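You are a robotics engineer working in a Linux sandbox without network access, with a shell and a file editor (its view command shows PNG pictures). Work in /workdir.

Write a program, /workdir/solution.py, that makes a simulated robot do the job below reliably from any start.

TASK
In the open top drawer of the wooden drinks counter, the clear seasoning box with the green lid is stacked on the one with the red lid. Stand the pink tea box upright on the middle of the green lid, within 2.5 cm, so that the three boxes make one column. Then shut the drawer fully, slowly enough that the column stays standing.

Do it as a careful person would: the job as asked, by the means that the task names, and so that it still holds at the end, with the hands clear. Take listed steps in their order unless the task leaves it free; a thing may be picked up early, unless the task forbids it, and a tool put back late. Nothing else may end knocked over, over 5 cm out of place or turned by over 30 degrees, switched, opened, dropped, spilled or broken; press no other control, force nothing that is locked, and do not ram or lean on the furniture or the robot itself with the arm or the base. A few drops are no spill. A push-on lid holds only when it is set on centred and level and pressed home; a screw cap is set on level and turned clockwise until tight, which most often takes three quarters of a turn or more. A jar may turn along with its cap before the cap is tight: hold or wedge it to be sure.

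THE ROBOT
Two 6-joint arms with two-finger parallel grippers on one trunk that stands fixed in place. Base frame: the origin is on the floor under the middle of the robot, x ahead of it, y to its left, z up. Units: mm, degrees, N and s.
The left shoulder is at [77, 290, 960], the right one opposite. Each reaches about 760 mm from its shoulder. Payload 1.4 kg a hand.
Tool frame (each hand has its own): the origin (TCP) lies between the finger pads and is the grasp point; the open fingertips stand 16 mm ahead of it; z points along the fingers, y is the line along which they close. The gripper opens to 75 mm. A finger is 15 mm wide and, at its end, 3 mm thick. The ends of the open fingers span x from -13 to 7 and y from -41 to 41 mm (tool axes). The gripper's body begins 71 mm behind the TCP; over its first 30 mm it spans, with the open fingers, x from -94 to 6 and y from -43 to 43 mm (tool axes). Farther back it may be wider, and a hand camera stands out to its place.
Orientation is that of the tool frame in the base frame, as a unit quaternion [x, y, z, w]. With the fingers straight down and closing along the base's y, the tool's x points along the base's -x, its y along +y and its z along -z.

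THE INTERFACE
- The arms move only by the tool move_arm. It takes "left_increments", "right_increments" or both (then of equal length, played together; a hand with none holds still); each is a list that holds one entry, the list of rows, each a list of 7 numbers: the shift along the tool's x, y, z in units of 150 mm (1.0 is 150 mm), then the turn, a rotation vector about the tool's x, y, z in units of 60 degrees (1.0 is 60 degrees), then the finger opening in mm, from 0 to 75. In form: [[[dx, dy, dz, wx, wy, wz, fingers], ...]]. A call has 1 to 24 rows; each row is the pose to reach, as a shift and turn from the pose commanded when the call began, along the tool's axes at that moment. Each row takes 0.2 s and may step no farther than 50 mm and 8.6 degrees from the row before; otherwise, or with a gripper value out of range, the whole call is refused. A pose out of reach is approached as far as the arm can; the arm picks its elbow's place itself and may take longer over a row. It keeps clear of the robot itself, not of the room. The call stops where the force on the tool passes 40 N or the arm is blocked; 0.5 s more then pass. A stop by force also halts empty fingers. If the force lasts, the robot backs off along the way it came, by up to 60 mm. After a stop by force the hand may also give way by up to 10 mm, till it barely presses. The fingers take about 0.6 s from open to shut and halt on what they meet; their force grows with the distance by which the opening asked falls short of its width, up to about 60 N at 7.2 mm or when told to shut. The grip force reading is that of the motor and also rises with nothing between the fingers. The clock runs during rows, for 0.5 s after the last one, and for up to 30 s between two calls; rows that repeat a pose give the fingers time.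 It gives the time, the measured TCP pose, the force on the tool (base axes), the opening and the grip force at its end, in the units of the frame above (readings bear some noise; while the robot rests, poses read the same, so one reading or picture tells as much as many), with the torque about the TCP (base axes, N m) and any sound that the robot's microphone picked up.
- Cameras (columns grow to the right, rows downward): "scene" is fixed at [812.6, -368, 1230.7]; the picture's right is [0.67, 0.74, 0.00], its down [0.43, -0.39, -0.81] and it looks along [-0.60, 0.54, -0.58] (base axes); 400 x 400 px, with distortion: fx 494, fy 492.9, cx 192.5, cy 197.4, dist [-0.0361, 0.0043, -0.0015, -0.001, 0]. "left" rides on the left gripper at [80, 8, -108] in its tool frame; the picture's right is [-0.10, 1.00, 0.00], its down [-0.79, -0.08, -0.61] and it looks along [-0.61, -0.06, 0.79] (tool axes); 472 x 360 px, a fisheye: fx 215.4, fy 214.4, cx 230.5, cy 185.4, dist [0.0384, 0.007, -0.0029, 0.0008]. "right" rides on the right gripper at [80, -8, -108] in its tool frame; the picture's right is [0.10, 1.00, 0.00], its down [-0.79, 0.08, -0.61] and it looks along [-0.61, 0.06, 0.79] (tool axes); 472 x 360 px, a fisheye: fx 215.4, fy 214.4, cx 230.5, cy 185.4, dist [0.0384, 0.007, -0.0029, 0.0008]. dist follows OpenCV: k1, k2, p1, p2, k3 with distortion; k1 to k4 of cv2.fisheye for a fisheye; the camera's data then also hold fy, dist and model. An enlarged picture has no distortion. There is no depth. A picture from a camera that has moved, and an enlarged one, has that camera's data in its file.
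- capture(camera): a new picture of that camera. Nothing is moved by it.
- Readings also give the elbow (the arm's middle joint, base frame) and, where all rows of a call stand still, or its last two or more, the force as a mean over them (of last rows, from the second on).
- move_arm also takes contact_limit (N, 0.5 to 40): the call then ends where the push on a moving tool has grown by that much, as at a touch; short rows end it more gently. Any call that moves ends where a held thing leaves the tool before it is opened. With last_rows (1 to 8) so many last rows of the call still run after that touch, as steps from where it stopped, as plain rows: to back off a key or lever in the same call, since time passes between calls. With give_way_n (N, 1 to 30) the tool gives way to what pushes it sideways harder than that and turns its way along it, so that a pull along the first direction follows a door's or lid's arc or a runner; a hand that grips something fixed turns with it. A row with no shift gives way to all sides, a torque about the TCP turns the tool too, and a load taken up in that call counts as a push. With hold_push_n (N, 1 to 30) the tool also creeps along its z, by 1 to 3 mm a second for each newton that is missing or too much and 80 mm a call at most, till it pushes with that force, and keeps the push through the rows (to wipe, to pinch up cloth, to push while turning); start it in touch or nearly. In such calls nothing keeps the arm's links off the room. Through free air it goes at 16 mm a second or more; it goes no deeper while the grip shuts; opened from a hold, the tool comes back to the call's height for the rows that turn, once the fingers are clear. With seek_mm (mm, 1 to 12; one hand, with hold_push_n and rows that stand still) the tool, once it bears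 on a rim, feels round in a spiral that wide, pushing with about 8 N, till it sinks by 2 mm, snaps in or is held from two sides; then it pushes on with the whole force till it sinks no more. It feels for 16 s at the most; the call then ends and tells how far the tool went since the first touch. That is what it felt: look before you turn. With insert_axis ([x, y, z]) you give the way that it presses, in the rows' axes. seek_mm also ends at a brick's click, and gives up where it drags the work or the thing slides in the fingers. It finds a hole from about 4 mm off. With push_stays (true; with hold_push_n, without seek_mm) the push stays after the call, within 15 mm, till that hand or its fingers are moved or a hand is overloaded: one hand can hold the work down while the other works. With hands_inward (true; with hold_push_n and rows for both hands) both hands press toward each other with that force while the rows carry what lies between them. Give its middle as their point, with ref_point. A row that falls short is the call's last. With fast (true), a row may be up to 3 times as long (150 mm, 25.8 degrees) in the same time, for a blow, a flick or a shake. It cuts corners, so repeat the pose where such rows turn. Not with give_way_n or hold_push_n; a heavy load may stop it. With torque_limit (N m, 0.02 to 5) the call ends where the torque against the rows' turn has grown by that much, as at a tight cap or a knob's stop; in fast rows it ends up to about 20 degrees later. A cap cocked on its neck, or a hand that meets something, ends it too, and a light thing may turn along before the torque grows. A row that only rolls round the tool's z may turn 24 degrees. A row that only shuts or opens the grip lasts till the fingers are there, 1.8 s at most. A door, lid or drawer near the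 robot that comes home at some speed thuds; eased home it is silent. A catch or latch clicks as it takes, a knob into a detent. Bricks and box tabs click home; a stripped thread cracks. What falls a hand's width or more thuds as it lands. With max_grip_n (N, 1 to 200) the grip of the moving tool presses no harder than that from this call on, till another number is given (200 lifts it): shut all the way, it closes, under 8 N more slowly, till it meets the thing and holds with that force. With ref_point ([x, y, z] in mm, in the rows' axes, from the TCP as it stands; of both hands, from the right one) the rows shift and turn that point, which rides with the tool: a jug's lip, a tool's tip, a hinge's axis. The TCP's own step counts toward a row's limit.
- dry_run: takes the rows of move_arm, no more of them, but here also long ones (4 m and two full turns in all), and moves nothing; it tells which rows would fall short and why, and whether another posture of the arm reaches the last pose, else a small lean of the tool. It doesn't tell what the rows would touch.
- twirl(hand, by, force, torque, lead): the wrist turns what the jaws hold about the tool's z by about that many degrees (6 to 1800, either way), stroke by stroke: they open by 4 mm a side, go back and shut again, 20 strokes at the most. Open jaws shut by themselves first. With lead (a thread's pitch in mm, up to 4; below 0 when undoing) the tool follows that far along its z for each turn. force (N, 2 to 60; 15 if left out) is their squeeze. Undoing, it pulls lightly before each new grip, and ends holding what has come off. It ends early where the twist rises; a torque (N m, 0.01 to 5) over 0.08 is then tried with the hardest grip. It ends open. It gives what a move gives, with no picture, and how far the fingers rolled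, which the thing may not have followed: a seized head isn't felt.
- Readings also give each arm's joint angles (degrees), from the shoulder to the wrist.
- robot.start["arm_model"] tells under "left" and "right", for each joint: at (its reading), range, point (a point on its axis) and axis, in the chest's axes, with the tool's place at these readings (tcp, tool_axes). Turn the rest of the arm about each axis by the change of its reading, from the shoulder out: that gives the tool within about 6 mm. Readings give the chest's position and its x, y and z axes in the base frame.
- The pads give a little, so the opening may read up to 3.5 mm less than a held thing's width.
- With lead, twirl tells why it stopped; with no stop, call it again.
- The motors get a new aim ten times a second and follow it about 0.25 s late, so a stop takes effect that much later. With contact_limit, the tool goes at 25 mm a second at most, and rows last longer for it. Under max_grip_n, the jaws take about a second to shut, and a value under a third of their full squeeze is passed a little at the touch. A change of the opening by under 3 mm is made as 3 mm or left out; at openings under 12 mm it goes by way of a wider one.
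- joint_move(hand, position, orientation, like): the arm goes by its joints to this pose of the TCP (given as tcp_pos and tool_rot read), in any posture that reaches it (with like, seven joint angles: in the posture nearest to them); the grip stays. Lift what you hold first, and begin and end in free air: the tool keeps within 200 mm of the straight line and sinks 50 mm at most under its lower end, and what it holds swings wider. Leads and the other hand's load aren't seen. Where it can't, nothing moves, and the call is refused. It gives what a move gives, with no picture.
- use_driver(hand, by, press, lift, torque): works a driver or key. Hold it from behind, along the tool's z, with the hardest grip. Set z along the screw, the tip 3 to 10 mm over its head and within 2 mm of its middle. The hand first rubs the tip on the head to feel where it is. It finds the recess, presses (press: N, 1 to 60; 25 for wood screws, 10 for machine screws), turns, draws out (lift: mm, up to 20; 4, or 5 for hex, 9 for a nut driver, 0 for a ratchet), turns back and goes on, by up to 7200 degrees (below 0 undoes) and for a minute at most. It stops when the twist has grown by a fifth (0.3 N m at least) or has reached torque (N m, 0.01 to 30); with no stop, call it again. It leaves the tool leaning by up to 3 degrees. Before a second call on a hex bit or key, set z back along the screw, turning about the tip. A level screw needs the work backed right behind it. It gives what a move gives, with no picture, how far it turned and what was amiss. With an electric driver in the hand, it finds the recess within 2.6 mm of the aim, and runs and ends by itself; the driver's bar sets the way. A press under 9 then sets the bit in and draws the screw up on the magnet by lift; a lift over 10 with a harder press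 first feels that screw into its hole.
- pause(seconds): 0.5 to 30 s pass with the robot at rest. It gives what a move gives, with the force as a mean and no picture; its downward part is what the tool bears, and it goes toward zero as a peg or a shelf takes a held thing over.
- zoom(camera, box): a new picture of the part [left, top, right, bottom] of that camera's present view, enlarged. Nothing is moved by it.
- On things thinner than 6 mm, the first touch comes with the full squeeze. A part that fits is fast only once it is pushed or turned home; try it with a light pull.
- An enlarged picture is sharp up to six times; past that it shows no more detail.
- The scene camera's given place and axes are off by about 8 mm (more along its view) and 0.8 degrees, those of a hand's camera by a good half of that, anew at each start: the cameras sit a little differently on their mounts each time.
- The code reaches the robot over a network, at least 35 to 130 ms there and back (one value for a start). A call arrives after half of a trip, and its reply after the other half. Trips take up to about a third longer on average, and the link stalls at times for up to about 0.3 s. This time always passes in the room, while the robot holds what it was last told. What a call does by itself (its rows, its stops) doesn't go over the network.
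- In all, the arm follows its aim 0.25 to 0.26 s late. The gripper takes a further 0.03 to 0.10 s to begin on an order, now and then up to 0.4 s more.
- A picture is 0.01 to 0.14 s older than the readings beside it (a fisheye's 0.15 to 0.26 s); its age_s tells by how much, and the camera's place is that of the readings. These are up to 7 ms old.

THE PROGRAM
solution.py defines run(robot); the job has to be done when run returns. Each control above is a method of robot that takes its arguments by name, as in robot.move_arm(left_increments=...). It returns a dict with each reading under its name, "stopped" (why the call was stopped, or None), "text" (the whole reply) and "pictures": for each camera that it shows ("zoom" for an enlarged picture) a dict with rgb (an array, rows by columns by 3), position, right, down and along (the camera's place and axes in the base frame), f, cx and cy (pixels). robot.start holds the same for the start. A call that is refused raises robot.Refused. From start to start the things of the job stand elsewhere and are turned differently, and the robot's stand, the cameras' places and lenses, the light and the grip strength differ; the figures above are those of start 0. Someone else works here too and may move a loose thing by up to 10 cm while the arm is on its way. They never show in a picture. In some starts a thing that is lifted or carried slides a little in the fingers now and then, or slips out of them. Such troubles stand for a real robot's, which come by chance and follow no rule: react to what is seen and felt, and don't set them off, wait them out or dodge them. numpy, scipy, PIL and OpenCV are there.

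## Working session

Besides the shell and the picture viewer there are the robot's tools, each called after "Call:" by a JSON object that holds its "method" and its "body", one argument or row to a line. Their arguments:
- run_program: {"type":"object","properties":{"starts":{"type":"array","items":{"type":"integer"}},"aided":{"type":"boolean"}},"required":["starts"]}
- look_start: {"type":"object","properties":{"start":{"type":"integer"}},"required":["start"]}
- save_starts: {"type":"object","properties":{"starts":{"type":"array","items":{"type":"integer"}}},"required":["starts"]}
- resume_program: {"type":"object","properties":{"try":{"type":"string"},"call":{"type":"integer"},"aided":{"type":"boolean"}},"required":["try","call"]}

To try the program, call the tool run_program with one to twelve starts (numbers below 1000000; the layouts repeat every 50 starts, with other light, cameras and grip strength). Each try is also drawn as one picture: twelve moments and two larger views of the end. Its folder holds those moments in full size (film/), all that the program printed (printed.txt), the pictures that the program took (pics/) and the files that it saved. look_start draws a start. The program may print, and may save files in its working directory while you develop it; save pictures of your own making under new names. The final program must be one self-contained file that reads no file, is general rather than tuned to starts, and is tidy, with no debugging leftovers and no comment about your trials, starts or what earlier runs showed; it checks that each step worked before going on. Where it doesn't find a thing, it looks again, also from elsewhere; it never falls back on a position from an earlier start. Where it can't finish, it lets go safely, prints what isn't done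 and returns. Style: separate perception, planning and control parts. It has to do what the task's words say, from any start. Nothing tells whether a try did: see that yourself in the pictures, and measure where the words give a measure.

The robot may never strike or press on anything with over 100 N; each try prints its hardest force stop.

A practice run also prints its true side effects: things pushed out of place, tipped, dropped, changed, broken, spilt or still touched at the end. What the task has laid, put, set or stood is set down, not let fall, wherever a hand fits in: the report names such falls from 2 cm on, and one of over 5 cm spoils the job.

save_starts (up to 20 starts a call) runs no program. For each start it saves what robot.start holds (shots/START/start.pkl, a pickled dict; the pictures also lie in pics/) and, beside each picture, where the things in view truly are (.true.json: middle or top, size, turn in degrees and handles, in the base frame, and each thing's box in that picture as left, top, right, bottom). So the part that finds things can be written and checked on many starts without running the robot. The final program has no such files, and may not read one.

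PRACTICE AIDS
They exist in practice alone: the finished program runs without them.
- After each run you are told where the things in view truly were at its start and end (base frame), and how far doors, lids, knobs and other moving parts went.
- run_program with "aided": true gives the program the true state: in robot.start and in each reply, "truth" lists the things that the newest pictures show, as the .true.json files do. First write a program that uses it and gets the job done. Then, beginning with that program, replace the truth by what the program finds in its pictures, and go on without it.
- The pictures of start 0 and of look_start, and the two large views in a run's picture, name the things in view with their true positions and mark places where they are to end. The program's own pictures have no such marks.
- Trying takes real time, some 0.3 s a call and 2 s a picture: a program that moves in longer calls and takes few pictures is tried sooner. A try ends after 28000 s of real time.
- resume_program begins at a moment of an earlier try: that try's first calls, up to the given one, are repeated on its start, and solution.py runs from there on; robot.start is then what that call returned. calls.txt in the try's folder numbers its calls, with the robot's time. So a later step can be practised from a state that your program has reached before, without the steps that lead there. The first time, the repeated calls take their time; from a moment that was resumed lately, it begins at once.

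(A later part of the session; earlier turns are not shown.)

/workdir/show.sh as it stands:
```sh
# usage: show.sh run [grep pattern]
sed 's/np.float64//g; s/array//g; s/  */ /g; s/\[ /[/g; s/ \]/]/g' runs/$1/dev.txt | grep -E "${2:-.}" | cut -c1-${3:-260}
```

```bash
cd /workdir; sh show.sh 026_start8 . 420 | head -64; echo ....; sh show.sh 026_start8 . 420 | tail -8
```

```text
 #1 t6.3 left rows 12 d [102.5 105.2 -102.1] at [233.9, 310.6, 999.3] F [0.3, -0.6, -2.4] gap 74.9 0.1 
 #2 t13.0 right rows 16 d [34.2 -260.9 -19.9] at [237.8, -312.0, 1000.3] F [1.9, 1.6, 1.2] gap 74.9 0.1 
FOUND Layout(drawer=([346.6, -11.6, 44.9]), opening=(300.23664463981214), lid=([132. , -74.7, 0.2]), tea=([176.5, 109.9, -1.4]), tea_size=(130.0, 65.0, 75.0), tea_foot=574.0) TRUE [344.4 -1.6]
PLAN left m1.1 z [2.8 3.3 -9.] x [-9.6 0.9 -2.6] p [2.3 -19.7 40.9] shift [12.5 -21.7 0.] 6.6s
 #4 t30.6 left rows 14 d [-184. -221.9 123.3] at [419.7, 90.4, 886.3] F [-4.6, 3.4, -0.8] gap 74.9 0.1 
LOOK #5 ok d30 err [3.9 -7.1 0.6 -2.3 -0.4 1.6] at [121.3 12.4 887.1] lid [133.3 -75.5 -0.] op302 tea [175.9 107.9 -0.6] 574.0 TRUE (([174.1, 106.8, 611.]), 0, 0) pa0.93/675 le0.97/351 ri0.97/337 wo0.59/272 li1.00/217 te1.00/209 
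PLAN left m1.5 z [2.8 3.3 -9.] x [-9.6 0.9 -2.6] p [2.3 -19.7 40.9] shift [12.5 -21.7 0.] 6.1s
 #6 t44.5 left rows 13 d [-55.5 72.2 188.2] at [407.1, 177.8, 698.5] F [-2.9, 0.6, 1.9] gap 74.9 0.1 
LOOK #7 ok d11 err [4.6 -10.1 -3.1 -2.7 -0.8 1.4] at [172.8 80.6 695.1] lid [133.1 -74.8 -0.2] op302 tea [118.7 114. -0.8] 574.0 TRUE (([99.9, 117.4, 611.]), 0, 0) wo1.00/94 li0.97/140 te0.92/353 
Trying again: the tea box has been moved.
 #8 t48.5 left rows 10 d [-14.5 10.7 -214.6] at [416.0, 104.7, 886.4] F [0.5, -0.3, -2.3] gap 74.9 0.1 
LOOK #9 ok d11 err [4.4 -7.3 0. -2.2 -0.5 1.7] at [128.8 24.4 886.3] lid [133.8 -75.5 0.1] op303 tea [100.2 118.3 -0.3] 574.0 TRUE (([99.9, 117.4, 611.]), 0, 0) pa0.97/445 le0.98/362 ri0.97/357 wo0.60/281 li1.00/219 te0.99/235 
PLAN left m-0.1 z [-4.1 3.1 -8.6] x [-9.1 -1.4 3.8] p [-12.9 -19.7 41.1] shift [12.5 -21.7 0.] 7.0s
 #10 t58.8 left rows 12 d [41.9 65.4 190.1] at [340.3, 125.0, 708.0] F [-3.2, 0.7, 2.9] gap 74.9 0.1 
LOOK #11 ok d11 err [5.3 -9.2 -2.3 -1.8 -1.2 2.4] at [88.8 90.2 706.] lid [133.7 -75.5 0.] op303 tea [99.3 117.6 -0.2] 574.0 TRUE (([99.9, 117.4, 611.]), 0, 0) pa1.00/239 le0.98/460 li0.92/181 te0.98/396 
 #12 t60.1 left rows 3 d [-2.3 2.9 17.6] at [334.0, 126.3, 691.4] F [-0.6, -1.1, 0.1] gap 74.9 0.0 
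LOOK #13 ok d4 err [4.3 -8.8 -2.7 -1.9 -1.5 2.7] at [85.3 96.8 689.2] lid [133.7 -75.5 0.1] op303 tea [99. 117.4 -0.1] 574.0 TRUE (([99.9, 117.4, 611.]), 0, 0) pa1.00/58 le0.98/530 li1.00/136 te0.88/376 
 #14 t61.6 left rows 4 d [-8.6 -10.7 18.4] at [333.6, 126.4, 670.5] F [-3.5, 0.0, 2.2] gap 74.9 0.1 
LOOK #15 ok d4 err [4.8 -8.5 -3.1 -1.7 -1.4 2.6] at [85.2 97. 667.8] lid [133.7 -75.5 0.1] op303 tea [99. 117.5 -0.1] 574.0 TRUE (([99.9, 117.4, 611.]), 0, 0) te0.81/299 
 #16 t62.9 left rows 3 d [-3.9 -2.4 6.9] at [335.3, 126.3, 661.1] F [-3.7, 1.4, 2.0] gap 74.9 0.0 
 #17 t64.1 left rows 3 d [-1.5 -0.7 5.4] at [334.2, 128.0, 657.2] F [-4.3, 1.4, 4.2] gap 74.9 0.0 
 #18 t65.8 left rows 6 d [-15.5 -25.8 1.7] at [341.4, 125.1, 652.5] F [-2.2, 0.2, 5.3] gap 74.9 0.1 
 #19 t67.0 left rows 3 d [-8.9 -16.1 -4.2] at [352.6, 122.2, 652.2] F [-6.3, 1.8, 8.0] gap 74.9 0.2 
FOLLOW gone [9. -17.3 -6.6] 0.40 0.94 False
 #21 t68.4 left rows 3 d [-3.7 -7.1 -2.9] at [361.2, 119.4, 652.3] F [-9.5, 2.3, 9.0] gap 74.9 0.1 
FOLLOW gone [13.1 -25.3 -6.6] 0.43 0.82 False
 #23 t69.7 left rows 3 d [-3.7 -7.1 -2.9] at [369.7, 116.4, 652.3] F [-6.3, 1.2, 6.0] gap 74.9 0.1 
 #24 t71.1 left rows 4 d [17.9 21.5 -10.4] at [367.4, 116.3, 655.0] F [3.9, -0.7, -1.0] gap 74.9 0.0 
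 #25 t72.7 left rows 5 d [14.6 13.8 -30.5] at [366.2, 116.6, 682.8] F [4.2, -0.4, -3.0] gap 74.9 0.0 
 #26 t77.1 left rows 14 d [59.2 26.1 -202.] at [415.6, 99.2, 886.8] F [-1.7, 0.8, -1.7] gap 74.9 0.1 
LOOK #27 ok d15 err [4.1 -7.9 0. -2.3 -0.5 1.7] at [124.4 20.7 886.8] lid [133.6 -75.5 -0.1] op302 tea [109.9 95.1 -1.] 574.0 TRUE (([111.2, 93.3, 611.]), -1, 0) pa1.00/535 le0.98/359 ri0.95/337 wo0.60/272 li1.00/217 te0.99/233 
PLAN left m0.3 z [-0.9 3.3 -9.4] x [-9.7 -2.6 0.] p [23.5 -17.8 39.7] shift [10.6 -10.6 0.] 7.4s
 #28 t88.4 left rows 12 d [-3.9 50.3 201.1] at [383.5, 141.2, 698.7] F [-3.7, 0.2, 1.9] gap 74.9 0.0 
LOOK #29 ok d11 err [4.8 -9.7 -1.7 -2.3 -0.8 2.2] at [130.4 71.1 697.] lid [133.4 -75.2 0.1] op303 tea [110.6 93.7 -1.] 574.0 TRUE (([111.2, 93.3, 611.]), -1, 0) le1.00/247 wo1.00/73 li0.92/213 te0.95/450 
 #30 t89.7 left rows 3 d [-3. 0.6 8.4] at [383.7, 144.3, 691.6] F [-2.6, 0.3, 2.0] gap 74.9 0.2 
LOOK #31 ok d3 err [4.7 -9.8 -1.9 -2.2 -1. 2.1] at [132.6 73.5 689.7] lid [133.4 -75.1 0.] op302 tea [110.6 93.5 -0.9] 574.0 TRUE (([111.2, 93.3, 611.]), -1, 0) wo1.00/76 li1.00/196 te0.98/469 
 #32 t91.2 left rows 4 d [1.6 -9.9 20.] at [382.5, 144.3, 669.3] F [-3.5, 0.9, 2.3] gap 74.9 0.1 
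LOOK #33 ok d4 err [4.5 -9.6 -1.9 -2.2 -0.8 1.9] at [131.6 74.3 667.1] lid [133.5 -75. 0.] op302 tea [110.5 93.2 -1.1] 574.0 TRUE (([111.2, 93.3, 611.]), -1, 0) wo1.00/48 li0.96/123 te0.87/493 
 #34 t92.5 left rows 3 d [-1.9 -3.2 8.4] at [383.9, 145.7, 660.2] F [-2.9, 0.8, 3.1] gap 74.9 0.0 
 #35 t93.7 left rows 3 d [0.5 -2.7 6.5] at [383.2, 145.9, 653.5] F [-3.4, 0.6, 1.8] gap 74.9 0.0 
 #36 t95.5 left rows 6 d [-5.6 -23.9 1.2] at [388.5, 144.1, 651.2] F [-0.6, -0.4, 5.2] gap 74.9 0.0 
 #37 t96.6 left rows 3 d [-11. -17.1 -1.3] at [404.0, 141.9, 652.0] F [-7.0, 0.9, 6.9] gap 74.9 0.0 
FOLLOW gone [11.9 -17.7 -3.6] 0.25 0.87 False
 #39 t98.0 left rows 3 d [-4.4 -6.4 -0.9] at [410.4, 141.1, 651.5] F [-9.3, 2.6, 8.2] gap 74.9 0.3 
 #40 t99.3 left rows 4 d [12.1 23.4 -11.6] at [408.5, 140.4, 653.6] F [7.5, -2.2, -2.2] gap 74.9 0.0 
 #41 t100.9 left rows 5 d [0.4 13.3 -33.3] at [407.5, 140.8, 681.6] F [3.5, -1.3, -1.5] gap 74.9 0.0 
 #42 t104.2 left rows 11 d [24.1 41.4 -204.5] at [417.6, 101.7, 886.4] F [-0.7, 1.6, -1.6] gap 74.9 0.0 
LOOK #43 ok d14 err [4.7 -6.8 -0.6 -2.3 -0.5 1.8] at [128.4 21.2 886.2] lid [133.9 -75.5 -0.1] op303 tea [121.6 78.3 -4.3] 574.0 TRUE (([121.8, 77.1, 611.]), -4, 0) pa0.97/458 le0.98/364 ri0.92/353 wo0.60/278 li1.00/219 te1.00/236 
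PLAN left m0.4 z [-0.9 3.3 -9.4] x [-9.7 -2.6 0.] p [10.5 -17.8 39.7] shift [15. 0. 0.] 7.0s
 #44 t115.0 left rows 12 d [1.1 34.2 198.8] at [392.2, 126.2, 699.2] F [1.1, 0.0, 1.0] gap 74.9 0.1 
LOOK #45 ok d11 err [5.9 -8.4 -2.4 -2.3 -0.5 2.] at [127.7 54.9 696.7] lid [133.9 -75.3 -0.1] op303 tea [121.8 77.7 -4.4] 574.0 TRUE (([121.8, 77.1, 611.]), -4, 0) le1.00/256 wo1.00/81 li0.98/229 te0.99/433 
 #46 t116.4 left rows 3 d [-2.4 -0.3 8.5] at [392.5, 128.9, 691.6] F [0.7, -0.6, 1.1] gap 74.9 0.0 
LOOK #47 ok d3 err [5.8 -8.9 -2.3 -2.2 -0.6 2.1] at [129.2 56.4 689.2] lid [133.8 -75.3 -0.1] op303 tea [122. 77.6 -4.4] 574.0 TRUE (([121.8, 77.1, 611.]), -4, 0) wo0.99/79 li1.00/220 te0.94/438 
 #48 t117.9 left rows 4 d [1. -8.8 20.5] at [391.1, 129.3, 669.5] F [-4.6, 0.9, 2.3] gap 74.9 0.0 
LOOK #49 ok d4 err [5.5 -8.7 -2.3 -2.2 -0.2 2.] at [128.8 57.3 667.1] lid [133.8 -75.3 0.] op303 tea [122.2 77.7 -4.4] 574.0 TRUE (([121.8, 77.1, 611.]), -4, 0) wo1.00/41 li1.00/188 te0.87/468 
 #50 t119.2 left rows 3 d [-2.5 -2. 8.9] at [395.2, 130.9, 660.5] F [-2.7, 0.7, 3.7] gap 74.9 0.0 
 #51 t120.1 left rows 2 d [1.1 2.6 1.] at [391.5, 132.8, 658.9] F [-4.3, 2.5, 1.7] gap 74.9 0.0 
 #52 t121.3 left rows 3 d [0.6 -3.3 4.5] at [392.3, 132.3, 654.2] F [-3.9, 1.5, 2.0] gap 74.9 0.1 
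 #53 t123.1 left rows 6 d [-9.3 -18. 6.3] at [396.9, 132.1, 651.7] F [-0.9, -1.5, 4.6] gap 74.9 0.1 
 #54 t124.3 left rows 3 d [-18. -3.3 3.9] at [402.9, 138.3, 651.8] F [-6.1, -1.4, 6.0] gap 74.9 0.0 
FOLLOW gone [11.8 -3.3 -3.4] 0.90 0.85 False
 #56 t125.6 left rows 3 d [-8.2 -1.4 0.6] at [408.6, 143.3, 651.6] F [-5.6, -0.8, 7.1] gap 74.9 0.0 
 #57 t127.0 left rows 4 d [17.1 13.5 -15.3] at [407.6, 142.1, 653.9] F [-1.6, 0.5, 1.1] gap 74.9 0.1 
 #58 t128.6 left rows 5 d [0.1 12.8 -33.7] at [405.6, 142.8, 682.4] F [3.4, -1.0, -3.0] gap 74.9 0.1 
....
Trying again: the place for the tea box is out of reach with this grasp.
LOOK #101 ok d3 err [1.6 -8.6 -0.1 -2.7 -0.3 1.6] at [165.5 76.5 794.8] lid [133.9 -75.4 0.5] op302 tea None 574.0 TRUE (([167.1, 75.7, 750.]), 4, 76) le1.00/335 ri0.51/164 wo1.00/185 li1.00/255 ('HELD', ([12.5, -0.2, 44.9]), 'box', ([168.6, 76. , 748.3]), ([0.2, -77. , 1.8]))
Trying again: the place for the tea box is out of reach with this grasp.
LOOK #103 ok d3 err [1.5 -8.5 -0.1 -2.7 -0.2 1.6] at [165.6 76.4 794.9] lid [133.9 -75.4 0.5] op302 tea None 574.0 TRUE (([167.1, 75.7, 750.]), 4, 76) le1.00/335 ri0.49/164 wo1.00/185 li1.00/255 ('HELD', ([12.5, -0.2, 44.7]), 'box', ([168.4, 75.8, 748.6]), ([0.2, -77. , 1.7]))
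Trying again: the place for the tea box is out of reach with this grasp.
Not done: standing the tea box on the green lid, shutting the drawer (the tea box did not come to stand on the lid).
LOOK #105 ok d3 err [1.5 -8.6 -0. -2.7 -0.3 1.6] at [165.5 76.3 795.] lid [133.9 -75.5 0.5] op302 tea None 574.0 TRUE (([167.1, 75.7, 750.]), 4, 76) le1.00/334 ri0.51/164 wo1.00/187 li1.00/255 ('HELD', ([12.5, -0.2, 44.8]), 'box', ([168.4, 75.7, 748.6]), ([0.2, -77.1, 1.8]))
The hand could not be drawn back all the way: the place for the tea box is out of reach with this grasp.
```

```bash
cd /workdir; sh show.sh 026_start32 "LOOK|PLAN|Try|FOLLOW" 400
```

```text
PLAN left m-0.4 z [4.1 3.1 -8.6] x [-9.1 1.4 -3.8] p [12.9 -19.7 41.1] shift [23.6 -51.6 0.] 11.6s
LOOK #5 ok d30 err [-2.4 4.9 -3.7 3. -0.1 -0.6] at [124.9 25.2 881.3] lid [133.8 -75.4 0.] op303 tea [170.8 134. -0.3] 574.0 TRUE (([169.2, 134.4, 611.]), 0, 0) pa0.92/295 le0.97/365 ri0.94/351 wo0.60/275 li1.00/224 te0.98/234 
PLAN left m-0.1 z [4.1 3.1 -8.6] x [-9.1 1.4 -3.8] p [12.9 -19.7 41.1] shift [24.2 -50. 0.] 6.7s
LOOK #7 ok d11 err [-2.9 1.6 1.2 2.6 -0.1 -1.3] at [173.8 98.8 720.] lid [133.9 -75.2 0.1] op303 tea [170.6 133.3 -0.3] 574.0 TRUE (([169.2, 134.4, 611.]), 0, 0) wo1.00/96 li1.00/124 te0.91/417 
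LOOK #9 ok d4 err [0.1 3.6 2.4 2.7 -0.3 -1.7] at [186.7 112.3 690.2] lid [133.9 -75.2 0.] op303 tea [170.3 133.2 -0.5] 574.0 TRUE (([169.2, 134.4, 611.]), 0, 0) wo0.93/64 li0.69/44 te0.90/397 
LOOK #11 ok d4 err [-1.2 1.1 3.9 3.6 0.4 -1.7] at [181.6 111.4 668.3] lid [133.9 -75.2 0.] op303 tea [170.5 133.4 -0.7] 574.0 TRUE (([169.2, 134.4, 611.]), 0, 0) wo0.00/12 li0.22/20 te0.89/498 
FOLLOW gone [10.5 -26.4 -1.4] 0.30 0.45 False
FOLLOW gone [15.1 -35.1 -1.6] 0.16 0.33 False
FOLLOW gone [16.4 -39.5 -1.8] 0.14 0.24 False
FOLLOW gone [20.9 -49.3 -1.6] 0.06 0.17 False
FOLLOW gone [26.6 -61.7 -1.3] 0.02 0.21 False
LOOK #30 ok d17 err [-4. 3.7 -5.3 3.2 0.1 -0.7] at [124.8 22.3 873.8] lid [134.1 -75.4 0.] op303 tea [193.5 84.3 -15.] 574.0 TRUE (([191.8, 84.9, 611.]), -15, 0) pa1.00/426 le0.97/360 ri0.87/357 wo0.60/264 li1.00/228 te0.99/231 
PLAN left m-0.3 z [4.5 0. -8.9] x [-8.9 0. -4.5] p [0. 0. 11.5] shift None 0.9s
LOOK #32 ok d10 err [-4.7 3.1 -1.4 2.7 0.5 -0.3] at [182.7 74.2 732.7] lid [134.1 -75.2 0.] op303 tea [193.4 84.1 -15.] 574.0 TRUE (([191.8, 84.9, 611.]), -15, 0) le1.00/197 ri0.49/169 wo1.00/124 li1.00/243 te0.85/410 
LOOK #34 ok d4 err [-5. 2.4 -0.5 2.5 0.7 -0.5] at [191.5 84.2 703.8] lid [134.1 -75.2 0.] op303 tea [193.6 84.1 -15.2] 574.0 TRUE (([191.8, 84.9, 611.]), -15, 0) wo1.00/108 li1.00/195 te0.76/420 
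LOOK #36 ok d4 err [-4.9 1.8 1.4 3.4 0.8 -0.7] at [192.1 82.8 683.2] lid [134.2 -75.2 0.] op303 tea [193.6 84.2 -15.1] 574.0 TRUE (([191.8, 84.9, 611.]), -15, 0) wo0.79/81 li0.94/177 te0.93/508 
LOOK #41 ok d7 err [-5.3 -0.8 1.1 3.4 1.6 -1.2] at [190.1 84.3 655.2] lid [134.2 -75.2 0.] op303 tea None 574.0 TRUE (([191.8, 89.1, 639.]), -15, 3) wo1.00/51 li0.86/149 ('HELD', ([5.4, 0. , 14.8]), 'box', ([191.7, 84.1, 639.5]), ([0.3, -1.8, -16.2]))
LOOK #43 ok d9 err [-4.2 5.4 -2.5 3. 0.1 0.4] at [138.1 87.8 795.4] lid [134.1 -75.1 0.1] op303 tea None 574.0 TRUE (([137.4, 88.4, 770.]), -14, 5) le0.97/361 ri0.50/250 wo1.00/221 li1.00/231 ('HELD', ([10.5, 0.3, 25.5]), 'box', ([139.3, 87.4, 767.8]), ([-1.5, -4.9, -13.6]))
LOOK #45 ok d10 err [-1.6 7.3 -4.8 3. 0. 0.1] at [137. -78.3 808.9] lid [134.2 -75.2 0.1] op303 tea None 574.0 TRUE (([131.7, -77.1, 785.]), -31, 3) pa0.89/124 ri0.93/293 wo1.00/166 li0.79/26 ('HELD', ([10.4, 0.2, 25.4]), 'box', ([137.4, -78.2, 781.5]), ([-0.9, -3.2, -31.1]))
LOOK #52 ok d13 err [-4.3 3. -5.1 3.1 -0.1 -0.9] at [120.9 18.9 881.5] lid [134.2 -75.3 -0.2] op303 tea [131.6 -79. -30.4] 714.5 TRUE (([128.9, -77.1, 755.]), -31, 0) pa0.96/480 le0.97/355 ri0.96/336 wo0.60/262 li0.95/54 te0.86/289 
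PLAN plan_push ('right', [(([8.7, 0. , -5.]), ([-13.9, -45. , 753.])), (([9.5, -2.5, -1.7]), ([288. , -40.9, 747.8]))])
LOOK #55 ok d30 err [-4.8 0.3 -1.5 0.1 -1.1 -2.3] at [90.9 21.3 884.2] lid [134.2 -75.3 -0.2] op303 tea [131.5 -79. -30.4] 714.5 TRUE (([128.9, -77.1, 755.]), -31, 0) pa1.00/417 le1.00/315 ri0.97/320 wo0.65/286 li0.65/35 te0.95/339 
```

```bash
cd /workdir; sh show.sh 026_start8 . 420 | sed -n 65,90p
```

```text
 #59 t131.8 left rows 11 d [22.3 40.5 -205.5] at [415.0, 100.9, 886.5] F [1.6, -1.1, -1.1] gap 74.9 0.2 
LOOK #60 ok d14 err [3.8 -7.9 -0.5 -2.2 -0.4 1.8] at [124.9 22.8 886.4] lid [133.6 -75.5 -0.1] op302 tea [135.5 77.9 -5.5] 574.0 TRUE (([134.5, 77.1, 611.]), -5, 0) pa1.00/483 le0.98/358 ri0.97/349 wo0.60/279 li1.00/217 te1.00/234 
PLAN left m0.0 z [3.1 0. -9.5] x [-9.5 0. -3.1] p [32. 0. 11.5] shift None 0.9s
 #61 t136.5 left rows 12 d [-33.3 55.8 187.6] at [407.0, 162.2, 710.9] F [-1.0, -0.1, 2.5] gap 74.9 0.1 
LOOK #62 ok d10 err [4.2 -7.9 0.7 -2.9 -0.3 0.2] at [162.7 71.3 711.3] lid [133.9 -75.5 -0.2] op302 tea [134.5 77.7 -5.8] 574.0 TRUE (([134.5, 77.1, 611.]), -5, 0) wo1.00/108 li1.00/262 te0.93/379 
 #63 t137.8 left rows 3 d [3. 1.9 10.] at [405.2, 166.2, 701.7] F [-0.6, 0.1, 1.5] gap 74.9 0.1 
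LOOK #64 ok d3 err [4.6 -6.9 0.7 -2.9 -0.1 -0.] at [165.2 75.8 702.4] lid [134. -75.6 -0.2] op302 tea [134. 78. -6.2] 574.0 TRUE (([134.5, 77.1, 611.]), -5, 0) wo1.00/98 li1.00/234 te0.94/386 
 #65 t139.3 left rows 4 d [7.1 -5.2 19.2] at [406.0, 164.9, 679.7] F [-0.6, 1.9, 1.8] gap 74.9 0.1 
LOOK #66 ok d4 err [1.4 -7.7 1.2 -3. 0. 0.2] at [162.1 76. 680.8] lid [133.9 -75.8 -0.2] op302 tea [134.5 78.5 -6.2] 574.0 TRUE (([134.5, 77.1, 611.]), -5, 0) wo1.00/63 li0.96/217 te0.82/455 
 #67 t140.6 left rows 3 d [-1.4 -0.8 8.8] at [409.2, 165.8, 672.5] F [-1.4, 0.4, 3.4] gap 74.9 0.2 
 #68 t142.6 left rows 7 d [16.4 -1.9 48.] at [408.1, 166.9, 621.3] F [-2.1, 0.4, 1.5] gap 74.9 0.1 
 #69 t145.2 left rows 6 d [0. 0. 0.] at [411.0, 166.8, 621.5] F [-2.1, 1.5, 2.4] gap 64.0 12.8 {'max_grip_n': 16.0} 
 #70 t146.8 left rows 5 d [-15.4 -2.4 -42.4] at [408.0, 168.4, 654.7] F [2.1, -1.7, -5.8] gap 64.0 12.6 
LOOK #71 ok d7 err [1.9 -9.6 1.8 -2.5 0.6 -0.1] at [165.1 75.5 656.1] lid [133.9 -75.7 -0.2] op302 tea None 574.0 TRUE (([132.4, 79.2, 644.]), -6, 1) li0.93/169 ('HELD', ([34.1, -0.2, 2.3]), 'box', ([133.6, 79.4, 643.5]), ([1.3, 0.9, -6.7]))
 #72 t150.5 left rows 10 d [-50.1 3.2 -132.6] at [406.8, 169.5, 793.7] F [0.1, 0.8, -4.8] gap 64.0 12.9 
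LOOK #73 ok d9 err [2.4 -8.2 -0.5 -2.9 -0.3 1.3] at [166.6 77.7 793.2] lid [133.9 -75.6 -0.1] op302 tea None 574.0 TRUE (([167.8, 77.8, 749.]), 3, 76) le1.00/337 ri0.49/165 wo1.00/180 li1.00/252 ('HELD', ([25.5, 0.1, 34.]), 'box', ([153.6, 77.2, 752.8]), ([0.5, -51.5, 1.3]))
Trying again: the place for the tea box is out of reach with this grasp.
LOOK #75 ok d3 err [1.8 -8.2 -0.4 -2.8 -0.2 1.5] at [166.2 78. 793.4] lid [133.9 -75.6 -0.] op302 tea None 574.0 TRUE (([167.8, 77.8, 749.]), 3, 76) le1.00/335 ri0.52/165 wo1.00/180 li1.00/252 ('HELD', ([12.4, 0.1, 44.6]), 'box', ([169. , 77.8, 747.2]), ([0.8, -76.4, 1.5]))
Trying again: the place for the tea box is out of reach with this grasp.
LOOK #77 ok d3 err [1.6 -8.4 -0.4 -2.7 -0.2 1.5] at [165.9 77.8 793.6] lid [133.9 -75.5 0.1] op302 tea None 574.0 TRUE (([167.1, 77.1, 749.]), 3, 76) le1.00/335 ri0.49/165 wo1.00/177 li1.00/252 ('HELD', ([12.4, -0. , 44.8]), 'box', ([168.9, 77.6, 747.2]), ([0.7, -76.7, 1.7]))
Trying again: the place for the tea box is out of reach with this grasp.
LOOK #79 ok d3 err [1.5 -8.4 -0.4 -2.7 -0.3 1.5] at [165.9 77.8 793.7] lid [133.9 -75.5 0.2] op302 tea None 574.0 TRUE (([167.1, 77.1, 749.]), 4, 76) le1.00/341 ri0.54/164 wo1.00/177 li1.00/252 ('HELD', ([12.4, -0.1, 44.6]), 'box', ([168.8, 77.5, 747.4]), ([0.6, -76.6, 1.7]))
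Trying again: the place for the tea box is out of reach with this grasp.
LOOK #81 ok d3 err [1.5 -8.4 -0.4 -2.7 -0.3 1.5] at [165.8 77.7 793.8] lid [133.9 -75.4 0.2] op302 tea None 574.0 TRUE (([167.1, 77.1, 749.]), 4, 76) le1.00/341 ri0.52/164 wo1.00/177 li1.00/252 ('HELD', ([12.5, -0.1, 44.9]), 'box', ([168.8, 77.4, 747.3]), ([0.6, -76.8, 1.7]))
Trying again: the place for the tea box is out of reach with this grasp.
LOOK #83 ok d3 err [1.5 -8.5 -0.4 -2.7 -0.3 1.5] at [165.8 77.5 793.9] lid [133.9 -75.4 0.3] op302 tea None 574.0 TRUE (([167.8, 76.4, 749.]), 4, 76) le1.00/341 ri0.53/164 wo1.00/181 li1.00/252 ('HELD', ([12.4, -0.1, 44.6]), 'box', ([168.7, 77.2, 747.7]), ([0.5, -76.8, 1.8]))
```

View /workdir/runs/026_start8/film.png

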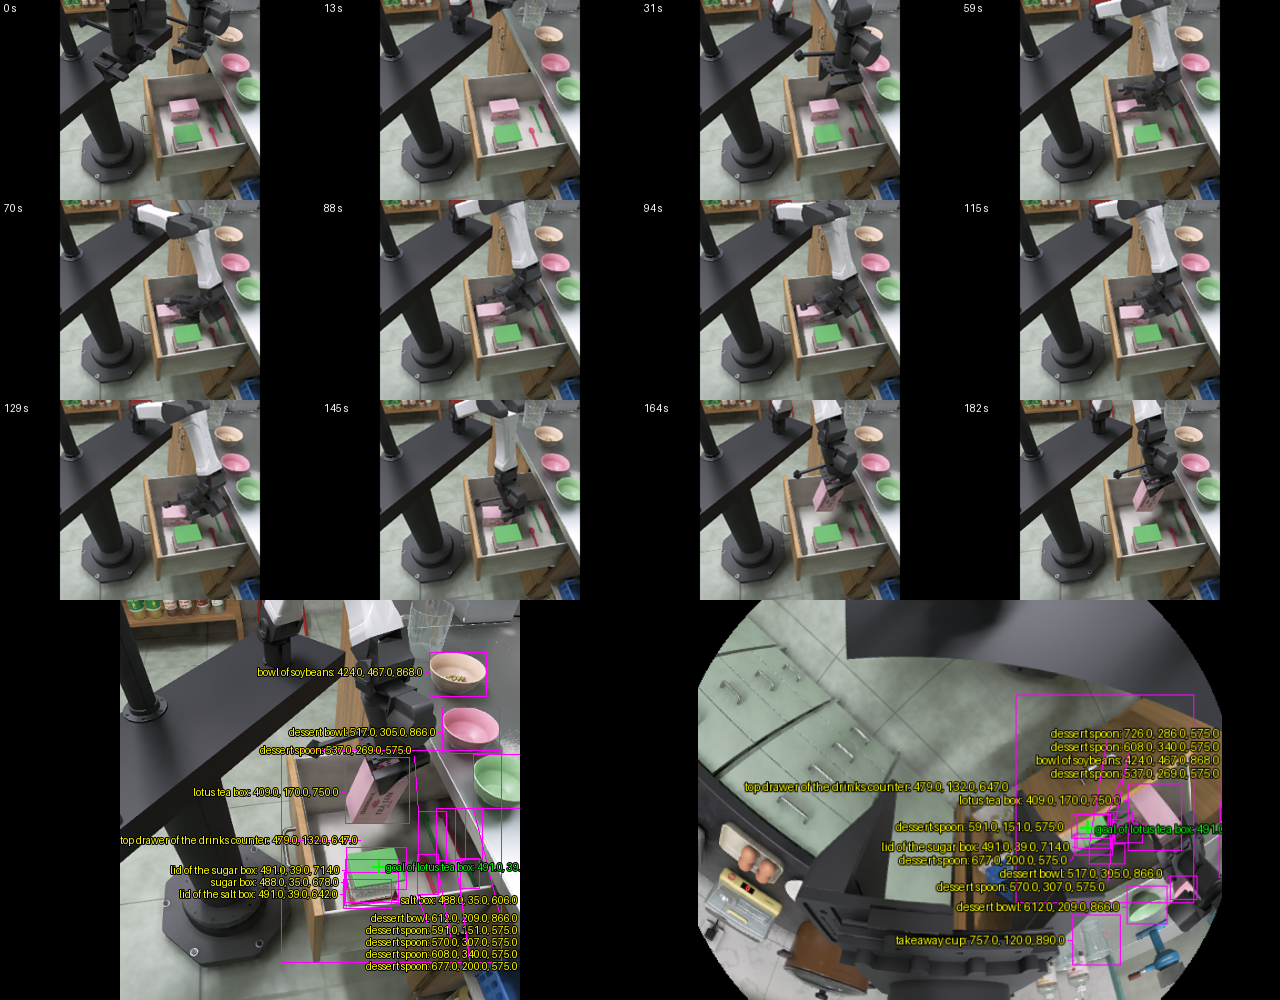

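```bash
cd /workdir; cat src/c_find.py
```

```text
def seen_from(camera, layout):
    """The layout's blocks in the frame of a camera that stands at this pose in the base frame."""
    into = inverse(camera) @ layout.frame
    return {name: block.moved(into) for name, block in layout.blocks().items()}


def drawer_candidates(view, camera, count=6):
    """Likely drawer poses: a wooden strip at the panel's height, with the green lid behind it."""
    cell, reach = 4.0, 100
    xs, ys = np.meshgrid(np.arange(-100, 1100, cell), np.arange(-800, 800, cell))

    def plan(colour, height):
        points = transform(inverse(camera), np.stack([xs, ys, np.full(xs.shape, height)], -1))
        pixels = view.pixels(points)
        seen = view.shows(pixels) & (points[..., 2] > 0)
        return (View.sample(view.share(colour), pixels) * seen).astype(np.float32), seen.astype(np.float32)

    wood, seen = plan("wood", PANEL_TOP)
    wood -= 0.5 * seen
    green = cv2.blur(plan("green", LID_TOP)[0], (13, 13))
    green = np.minimum(2 * cv2.dilate(green, np.ones((45, 45), np.uint8)), 1)
    dx, dy = np.meshgrid(*[np.arange(-reach, reach + 1) * cell] * 2)
    found = []
    for yaw in range(-110, 111, 3):
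        cos, sin = np.cos(np.radians(yaw)), np.sin(np.radians(yaw))
        u, v = cos * dx + sin * dy, np.abs(cos * dy - sin * dx)
        strip = (u >= 0) & (u <= PANEL_THICK)
        regions = ((1.0, strip & (v < PANEL_HALF)), (-0.3, strip & (v > PANEL_HALF + 8) & (v < PANEL_HALF + 40)),
                   (-0.6, (u > 28) & (u < 50) & (v < INNER_HALF)), (-0.4, (u > 50) & (u < 230) & (v < 130)))
        kernel = sum(weight * region / region.sum() for weight, region in regions).astype(np.float32)
        score = cv2.filter2D(wood, -1, kernel, borderType=cv2.BORDER_CONSTANT)
        score += 0.5 * np.roll(green, (-round(140 * sin / cell), -round(140 * cos / cell)), (0, 1))
        score[(np.hypot(xs, ys) > 750) | (xs * cos + ys * sin < 50)] = -9
        best = np.unravel_index(score.argmax(), score.shape)
        found.append((score[best], np.array([xs[best], ys[best], yaw], float)))
    chosen = []
    for _, drawer in sorted(found, key=lambda item: -item[0]):
        if all(np.hypot(*(drawer - other)[:2]) > 25 or abs(drawer[2] - other[2]) > 5 for other in chosen):
            chosen.append(drawer)
    return chosen[:count]


def fits_in_drawer(block, slack):
    corners = block.corners()
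    return np.abs(corners[:, 1]).max() < INNER_HALF + slack and corners[:, 0].min() > INNER_FRONT - slack


def search_block(view, camera, layout, name, size, foot):
    """The place (u, v, yaw) at which a block of this size best covers the colour of the lid or the tea box, or None."""
    into, half = inverse(camera) @ layout.frame, np.array(size) / 2
    eye = inverse(into)
    share = view.share(COLOUR_OF[name]) * view.free
    pixels = np.argwhere(view.free[::2, ::2])[:, ::-1] * 2
    rays, votes = view.rays(pixels), 2 * share[pixels[:, 1], pixels[:, 0]] - 1
    others = [block for other, block in seen_from(camera, layout).items()
              if other not in (name, "floor") and not (name == "lid" and other == "stack")]
    hidden_from = np.min([block.entry(rays) for block in others], axis=0)
    downward = rays @ eye[:3, :3].T
    depth = (foot + 1.5 * half[2] - eye[2, 3]) / np.minimum(downward[:, 2], -1e-3)
    spots = eye[:2, 3] + downward[:, :2] * depth[:, None]
    inside = (np.abs(spots[:, 1]) < INNER_HALF + 25) & (np.abs(spots[:, 0] - 200) < 210) & (depth > 0)
    labels = cv2.connectedComponents((share > 0.5).astype(np.uint8))[1][pixels[:, 1], pixels[:, 0]]
    areas = np.bincount(labels[inside & (labels > 0)], minlength=1)
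    best = (15, None)
    for label in [label for label in np.argsort(-areas)[:2] if areas[label] > 25]:
        middle = spots[inside & (labels == label)].mean(0)
        near = np.flatnonzero(np.linalg.norm(spots - middle, axis=1) < 170)
        thinning = 1 + len(near) // 1200
        near = near[::thinning]

        def score(place):
            block = Block(level_pose(*place, foot + half[2]), half)
            if not fits_in_drawer(block, 14):
                return -np.inf
            return thinning * votes[near][block.moved(into).entry(rays[near]) < hidden_from[near]].sum()

        steps = (-36, -18, 0, 18, 36)
        place = max((np.array([*(middle + (du, dv)), yaw]) for du in steps for dv in steps
                     for yaw in range(-90, 90, 15)), key=score)
        for step in (8, 4, 4, 2):
            place = max((place + step * np.array(way) * (1, 1, 0.7)
                         for way in itertools.product((0, -1, 1), repeat=3)), key=score)
        if score(place) > best[0]:
            best = (score(place), place)
    return best[1]


def contrast_after(view, blocks, motions, weights, across):
    """Mean contrast across the outlines of the blocks after each of these motions in the camera's frame."""
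    outline = Outline(view, blocks)
    if not outline.points:
        return np.zeros(len(motions))
    moved = view.pixels(np.einsum("kij,nj->nki", motions[:, :3, :3], outline.placed(blocks)) + motions[:, :3, 3])
    step = across * outline.normals[:, None]
    weights = outline.weights * np.array([weights.get(name, 0.0) for name in outline.names])
    return weights @ np.clip(outline.contrast(moved - step, moved + step), -4, 4) / max(weights.sum(), 1e-6)


def aim_camera(view, camera, layout):
    """The camera's pose turned, by some degrees, so that the drawer's outlines fit roughly."""
    turns = grid(range(-7, 8), range(-7, 8), range(-6, 7, 2))
    motions = np.array([pose(axes=turn(*-vector)) for vector in turns])
    weights = {"lid": 1, "tea": 1, "panel": 1, "left wall": 0.2, "right wall": 0.2, "worktop": 0.2}
    score = contrast_after(view, seen_from(camera, layout), motions, weights, 0.015 * view.focal[0])
    return camera @ pose(axes=turn(*turns[np.argmax(score - 0.002 * (turns ** 2).sum(1))]))


def best_shift(view, camera, layout, shifts, names):
    """Of the shifts (u, v, yaw) in the drawer frame, the one that lays the named bodies best on the picture."""
    into = inverse(camera) @ layout.frame
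    motions = into @ np.array([level_pose(*shift) for shift in shifts]) @ inverse(into)
    return shifts[contrast_after(view, seen_from(camera, layout), motions, dict.fromkeys(names, 1), 2.0).argmax()]


def refine(view, camera, layout, camera_spread, drawer_spread=(0, 0, 0), opening_spread=2.0, thing_spread=2.0,
           radii=(8, 6, 4, 3, 2.5)):
    """Camera pose and layout, adjusted within their spreads to the edges in the picture."""
    def changed(values):
        return nudged(camera, values[:6]), replace(
            layout, drawer=layout.drawer + values[6:9], opening=layout.opening + values[9],
            lid=None if layout.lid is None else layout.lid + values[10:13],
            tea=None if layout.tea is None else layout.tea + values[13:16])

    spread = np.r_[np.repeat(camera_spread, 3), drawer_spread, opening_spread,
                   np.array([1, 1, 0.7]) * thing_spread, np.array([2, 2, 1.5]) * thing_spread]
    fit = fit_edges(view, lambda values: seen_from(*changed(values)), spread, radii)
    return (*changed(fit.values), fit)


def settle(view, camera, layout, spread, thing_spread):
    """Like refine, with a wider search where that fits badly, and with care for the panel's parallel edges."""
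    def best(tries):
        return max(tries, key=lambda result: result[2].total)

    aimed, found, fit = result = refine(view, camera, layout, spread, thing_spread=thing_spread)
    if fit.denies("tea") or fit.denies("lid"):
        aimed, found, fit = result = best([result, refine(view, camera, layout, spread, thing_spread=thing_spread,
                                                          radii=(18, 14, 10, 8, 6, 4, 3, 2.5))])
    if fit.denies("panel", 0.8) and fit.total > 400:
        pivot = layout.frame @ layout.blocks()["lid"].pose
        swung = [pivot @ pose(axes=turn(0, angle, 0)) @ inverse(pivot) @ aimed for angle in (0, -2, 2, -4, 4, -7, 7)]
        aimed = best([refine(view, start, layout, spread, opening_spread=0, thing_spread=0) for start in swung])[0]
        result = refine(view, aimed, layout, spread, thing_spread=0.5)
    return result


def find_lid(view, camera, layout):
    """The layout with the green lid where its colour is, or without a lid."""
    bare = replace(layout, tea=None, lid=None)
    return replace(layout, lid=search_block(view, camera, bare, "lid", LID_SIZE, LID_TOP - LID_SIZE[2]))


def find_tea(view, camera, layout):
    """The layout with the tea box where and how it best fits the picture, or without one."""
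    length, width, height = TEA_SIZE
    guesses = [(1, layout)] if layout.tea is not None else []
    for size, foot, likelihood in ((TEA_SIZE, FLOOR, 1), (TEA_SIZE, LID_TOP, 1),
                                   ((length, height, width), FLOOR, 0.85), ((height, width, length), FLOOR, 0.85)):
        place = search_block(view, camera, layout, "tea", size, foot)
        if place is not None and (foot == FLOOR or np.linalg.norm((place - layout.lid)[:2]) < 60):
            guesses.append((likelihood, replace(layout, tea=place, tea_size=size, tea_foot=foot)))
    best = (0, replace(layout, tea=None))
    for likelihood, guess in guesses:
        _, found, fit = refine(view, camera, guess, (2, 0.5), thing_spread=3)
        merit = likelihood * fit.found.get("tea", 0) * fit.support("tea")
        if fit.confirms("tea", 0.55) and fits_in_drawer(found.blocks()["tea"], 7) and merit > best[0]:
            best = (merit, found)
    return best[1]


def find_drawer(view, camera, spread, hints=()):
    """The layout from one picture and perhaps some hints at the drawer's pose, or None."""
    best = (-np.inf, None, None)
    for drawer in [*hints, *drawer_candidates(view, camera)]:
        layout = Layout(drawer, 300.0)
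        for steps in ((range(-27, 28, 3), (0,), range(-6, 7)), ((-2, 0, 2), range(-120, 121, 3), (-1, 0, 1))):
            shift = best_shift(view, camera, layout, list(itertools.product(*steps)),
                               ("panel", "left wall", "right wall")[:1 if len(steps[1]) == 1 else 3])
            layout = Layout(np.r_[transform(layout.frame, (*shift[:2], 0))[:2], layout.drawer[2] + shift[2]], 300.0)
        layout = find_lid(view, camera, layout)
        if layout.lid is None:
            continue
        aimed, layout, fit = refine(view, camera, layout, spread, (20, 20, 4), 0, 10, (10, 8, 6, 4, 3, 2.5))
        merit = fit.total - 0.3 * sum(fit.due.values())
        walled = fit.confirms("left wall", 0.7) or fit.confirms("right wall", 0.7)
        if walled and fit.confirms("panel") and fit.confirms("lid", 0.75) and merit > best[0]:
            best = (merit, aimed, layout)
    return best[2] and find_tea(view, best[1], find_opening(view, *best[1:]))


def find_opening(view, camera, layout):
    """The layout with the worktop's edge where the picture has it."""
    shifts = [(shift, 0, 0) for shift in sorted(range(-120, 121, 2), key=abs)]
    moved = replace(layout, opening=layout.opening + best_shift(view, camera, layout, shifts, ("worktop",))[0])
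    _, moved, fit = refine(view, camera, moved, (0, 0), thing_spread=0)
    return moved if fit.confirms("worktop", 0.15) else layout


def track(view, camera, layout, doubt, afresh):
    """A hand camera's pose and the layout, brought up to date by its picture; or None if that doesn't fit.

    The tea box is searched for if afresh is set, and both it and the lid are if they have left their places.
    """
    def lid_gone(fit):
        return fit.denies("lid") and not layout.tea_on_lid and camera[2, 3] > LID_TOP + 70

    known = replace(layout, tea=None) if afresh and not layout.tea_on_lid else layout
    if doubt > 20:
        camera = aim_camera(view, camera, known)
    spread = (max(doubt / 2, 4), max(doubt / 15, 1))
    aimed, found, fit = settle(view, camera, known, spread, 2 if afresh else 0.5)
    if known.tea is not None and (fit.denies("tea") or lid_gone(fit)):
        afresh = True
        aimed, found, fit = refine(view, camera, replace(known, tea=None), spread, thing_spread=0.5)
    if lid_gone(fit):
        aimed, bare, _ = refine(view, camera, replace(found, lid=None), spread)
        found = find_tea(view, aimed, replace(bare, lid=layout.lid)) if afresh else bare
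        if not found.tea_on_lid:
            aimed, found, fit = refine(view, aimed, find_lid(view, aimed, bare), (4, 1), thing_spread=4)
            if not fit.confirms("lid"):
                return None
    if afresh:
        aimed, found, fit = refine(view, aimed, find_tea(view, aimed, found), (3, 0.7))
    return (aimed, found) if fit.total > max(120, 0.5 * sum(fit.due.values())) else None


def stays_behind(view, camera, layout, shift):
    """Whether the tea box is seen at its old place rather than shifted by this much along the drawer's floor."""
    fits = [refine(view, camera, replace(layout, tea=layout.tea + (*(part * shift[:2]), 0)), (2, 1), thing_spread=1)[2]
            for part in (0, 1)]
    return fits[0].support("tea") > fits[1].support("tea") + 0.1


def find_held(view, mount, held, panel):
    """The tea box in the tool frame, where it may have slid between the fingers; or None.

    The drawer's front panel, given in the camera's frame, may hide a part of it.
    """
    view = copy.copy(view)
    pixels = np.argwhere(view.free)[:, ::-1]
    near_panel = np.isfinite(Block(panel.pose, panel.half + 12).entry(view.rays(pixels)))
    hidden = np.zeros_like(view.free)
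    hidden[view.free > 0] = near_panel & (view.share("wood")[view.free > 0] > 0.3)
    view.free = view.free & ~cv2.dilate(hidden, np.ones((7, 7), np.uint8))
    pixels = np.argwhere(view.free[::6, ::6])[:, ::-1] * 6
    rays, votes = view.rays(pixels), 2 * view.share("pink")[pixels[:, 1], pixels[:, 0]] - 1
    spread = np.array((8, 1, 8, 0.7, 8, 0.7))

    def slid(change):
        return Block(nudged(held.pose, change), held.half)

    def scene(change):
        return {"tea": slid(change).moved(inverse(mount))}

    def merit(change):
        covered = votes[np.isfinite(scene(change)["tea"].entry(rays))].sum()
        return covered / max(votes[votes > 0].sum(), 200) - 0.005 * ((change / spread) ** 2).sum()

    shifts_and_turns = itertools.product(range(-24, 25, 8), range(-8, 33, 8), range(-40, 41, 8))
    changes = [np.array((x, 0, z, 0, pitch, 0), float) for x, z, pitch in shifts_and_turns]
    starts = [np.zeros(6)] + sorted(changes, key=merit)[-3:]
    fits = [fit_edges(view, scene, spread, (12, 8, 6, 4, 3), start) for start in starts]
    best = max(fits, key=lambda fit: merit(fit.values) + 0.2 * fit.support("tea"))
    return slid(best.values) if best.confirms("tea", 0.5) and best.found["tea"] > 200 else None
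```

```bash
cd /workdir; cat exp1.py | tail -40; echo; cat exp2.py | tail -30; ls runs | head -20; for r in runs/00[0-4]*; do echo == $r; head -c 900 $r/printed.txt; done
```

```text
        bad=np.flatnonzero((room<arm.doubt+0.08*s)&(s>40));n=bad[0] if len(bad) else len(poses)
        print('route',[w[:3,3] for w in way],'minroom',room.min(),'n',n,len(poses))
        arm.follow(L.frame@poses[1:n][::-1][::3][::-1],150,keep_lag=stride(d)<25);print('lag',arm.lag)
        L=look(arm,L)
    return L
def run(robot):
    global TF
    robot=_Wrap(robot)
    try:
        d=_truth('top drawer of the drinks counter');u=-np.array(d['axis']);u/=np.linalg.norm(u);H=np.array(d['handles'][0])+27.4*u
        TF=level_pose(H[0],H[1],np.degrees(np.arctan2(u[1],u[0])))
        arms={h:Arm(robot,h) for h in SHOULDERS}
        for h in('right','left'):arms[h].follow([PARKED[h]],200)
        v=View(robot.capture(camera='scene')['pictures']['scene']);cam,L,f=find_drawer(v,v.pose,(6,.6))
        L=with_tea(v,cam,L);cam,L,f=refine(v,cam,L,(2,.2),(3,3,1),5,4);print(L)
        E={h:a.error for h,a in arms.items()}
        plan=plan_drag(L,E,good_spots(L,E));print(plan)
        arm=arms[plan.hand];up=lambda z:(lambda L:shifted(L.blocks()['tea'].pose@plan.tool,0,0,z))
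        tea0=L.tea
        L=go(arm,L,up(70))
        if np.abs(L.tea-tea0).max()>15: print('MOVED');return
        L=go(arm,L,up(30))
        if np.abs(L.tea-tea0).max()>15: print('MOVED');return
        L=go(arm,L,up(12))
        t0=up(0)(L)
        arm.follow([L.frame@shifted(t0,0,0,0)],30,keep_lag=True)
        print('touch',difference(inverse(L.frame)@arm.pose,t0),'lag',arm.lag)
        for z in range(3):
            arm.play(np.array([shifted(arm.command,0,0,-8)]*3))
            print('z',z,difference(inverse(L.frame)@arm.pose,t0),'lag',arm.lag)
        L=look(arm,L,'pressed');print(difference(inverse(L.frame)@arm.pose,up(0)(L)))
        way=L.frame[:3,:3]@plan.shift;way/=np.linalg.norm(way)
        for k in range(7):
            arm.play(np.array([*line([arm.command,shifted(arm.command,*(way*14))],4)[1:],shifted(arm.command,*(way*14))]))
            print('lag',arm.lag,'hand',difference(inverse(L.frame)@arm.pose,t0))
            L=look(arm,L,'moved');print('slip',difference(inverse(L.frame)@arm.pose,up(0)(L)))
            if np.linalg.norm(difference(inverse(L.frame)@arm.pose,t0)[:2])>np.linalg.norm(plan.shift)-5:break
        robot.capture(camera='scene')
        arm.follow([arm.pose,shifted(arm.pose,0,0,35)],60);L=look(arm,L,'moved')
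    finally:_pk.dump(_LOG,open('log.pkl','wb'))


def _run(robot):
    job=Job(robot);job.find_things();job.work_with('right')
    arm=job.arm
    for k in range(3):
        try:
            job.survey();plan=plan_pick(job.layout,job.errors)
            grasp = job.layout.frame @ job.hover(plan.tool, HOVER - 6);arm.advance(grasp, 45);arm.grip(0);break
        except Setback:pass
    for f in range(16,36,2):
        r=robot.move_arm(right_increments=[[[0,0,0,0,0,0,0]]*8],max_grip_n=f)
        if 'crack' in r['text']:break
003_start0
004_start25
005_start2
006_start0
006_start6
006_start9
007_start0
007_start22
007_start25
008_start12
009_start12
010_start0
010_start22
011_start22
012_start19
012_start29
013_start13
013_start28
014_start13
014_start17
== runs/003_start0
[{'name': 'lotus tea box', 'centre': [440.0, 132.0, 611.0], 'size': [130.0, 65.0, 75.0], 'yaw': -135.0, 'tilt': 0, 'foot_top_z': [574.0, 649.0]}, {'name': 'lid of the sugar box', 'centre': [526.0, -68.0, 714.0], 'handles': [[559.0, -35.0, 715.0]], 'moves': 'turns', 'axis': [0.71, -0.71, 0.0], 'pivot': [493.0, -101.0, 714.0], 'now': -0.0, 'shut_open': [0.0, 110.0]}, {'name': 'top drawer of the drinks counter', 'centre': [514.0, 26.0, 647.0], 'handles': [[361.0, -127.0, 701.0]], 'moves': 'slides', 'axis': [-0.71, -0.71, 0.0], 'now': 300.0, 'shut_open': [0.0, 391.0]}, {'name': 'dessert bowl', 'centre': [551.0, 197.0, 866.0], 'size': [104.0, 99.0, 51.0], 'yaw': 135.0, 'tilt': 0, 'foot_top_z': [840.0, 891.0]}, {'name': 'bowl of soybeans', 'centre': [460.0, 361.0, 868.0], 'size': [120.0, 114.0, 56.0], 'yaw': 135.0, 'tilt': 0, 'foot_top_z': [840.0, 896.0]}, {'name': 'juice jug', 'centre': [326.== runs/004_start25
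move left t 1.6 cmd [250. 330. 980.] err [ 1.4  1.4 -0.6] [ 0.   0.5 -0.1] F [3.7, 2.0, 1.1] gap 74.9 0.0 stop None pics []
[ 398.444 -408.1   1080.576]
(array([ 32.19573393,  12.89317366, 108.67526988,  58.43155646,
        90.        ,  32.19573393]), np.float64(29.568443540045138))
move right t 3.6 cmd [ 286. -130.  900.] err [-0.9  0.5 -1. ] [ 0.1  0.5 -0. ] F [2.1, 1.7, 0.5] gap 74.9 0.0 stop None pics []
(array([ 32.19573393,  12.89317366, 108.67526988,  58.43155646,
        90.        , -57.80426607]), np.float64(29.568443540045138))
move right t 8.0 cmd [ 330. -174.  900.] err [-0.5  1.4 -1.3] [-0.2  0.2 -0.2] F [2.6, 2.6, 0.5] gap 74.9 0.0 stop None pics []
(array([ 32.19573393,  12.89317366, 108.67526988,  58.43155646,
        90.        , 112.19573393]), np.float64(5.804266065286754))
move right t 13.7 cmd [ 324.5 -110.8  900. ] err [ 0.   0.6 -1.5] [-0.2  0.5  0.5] F [3.1, 2.
```

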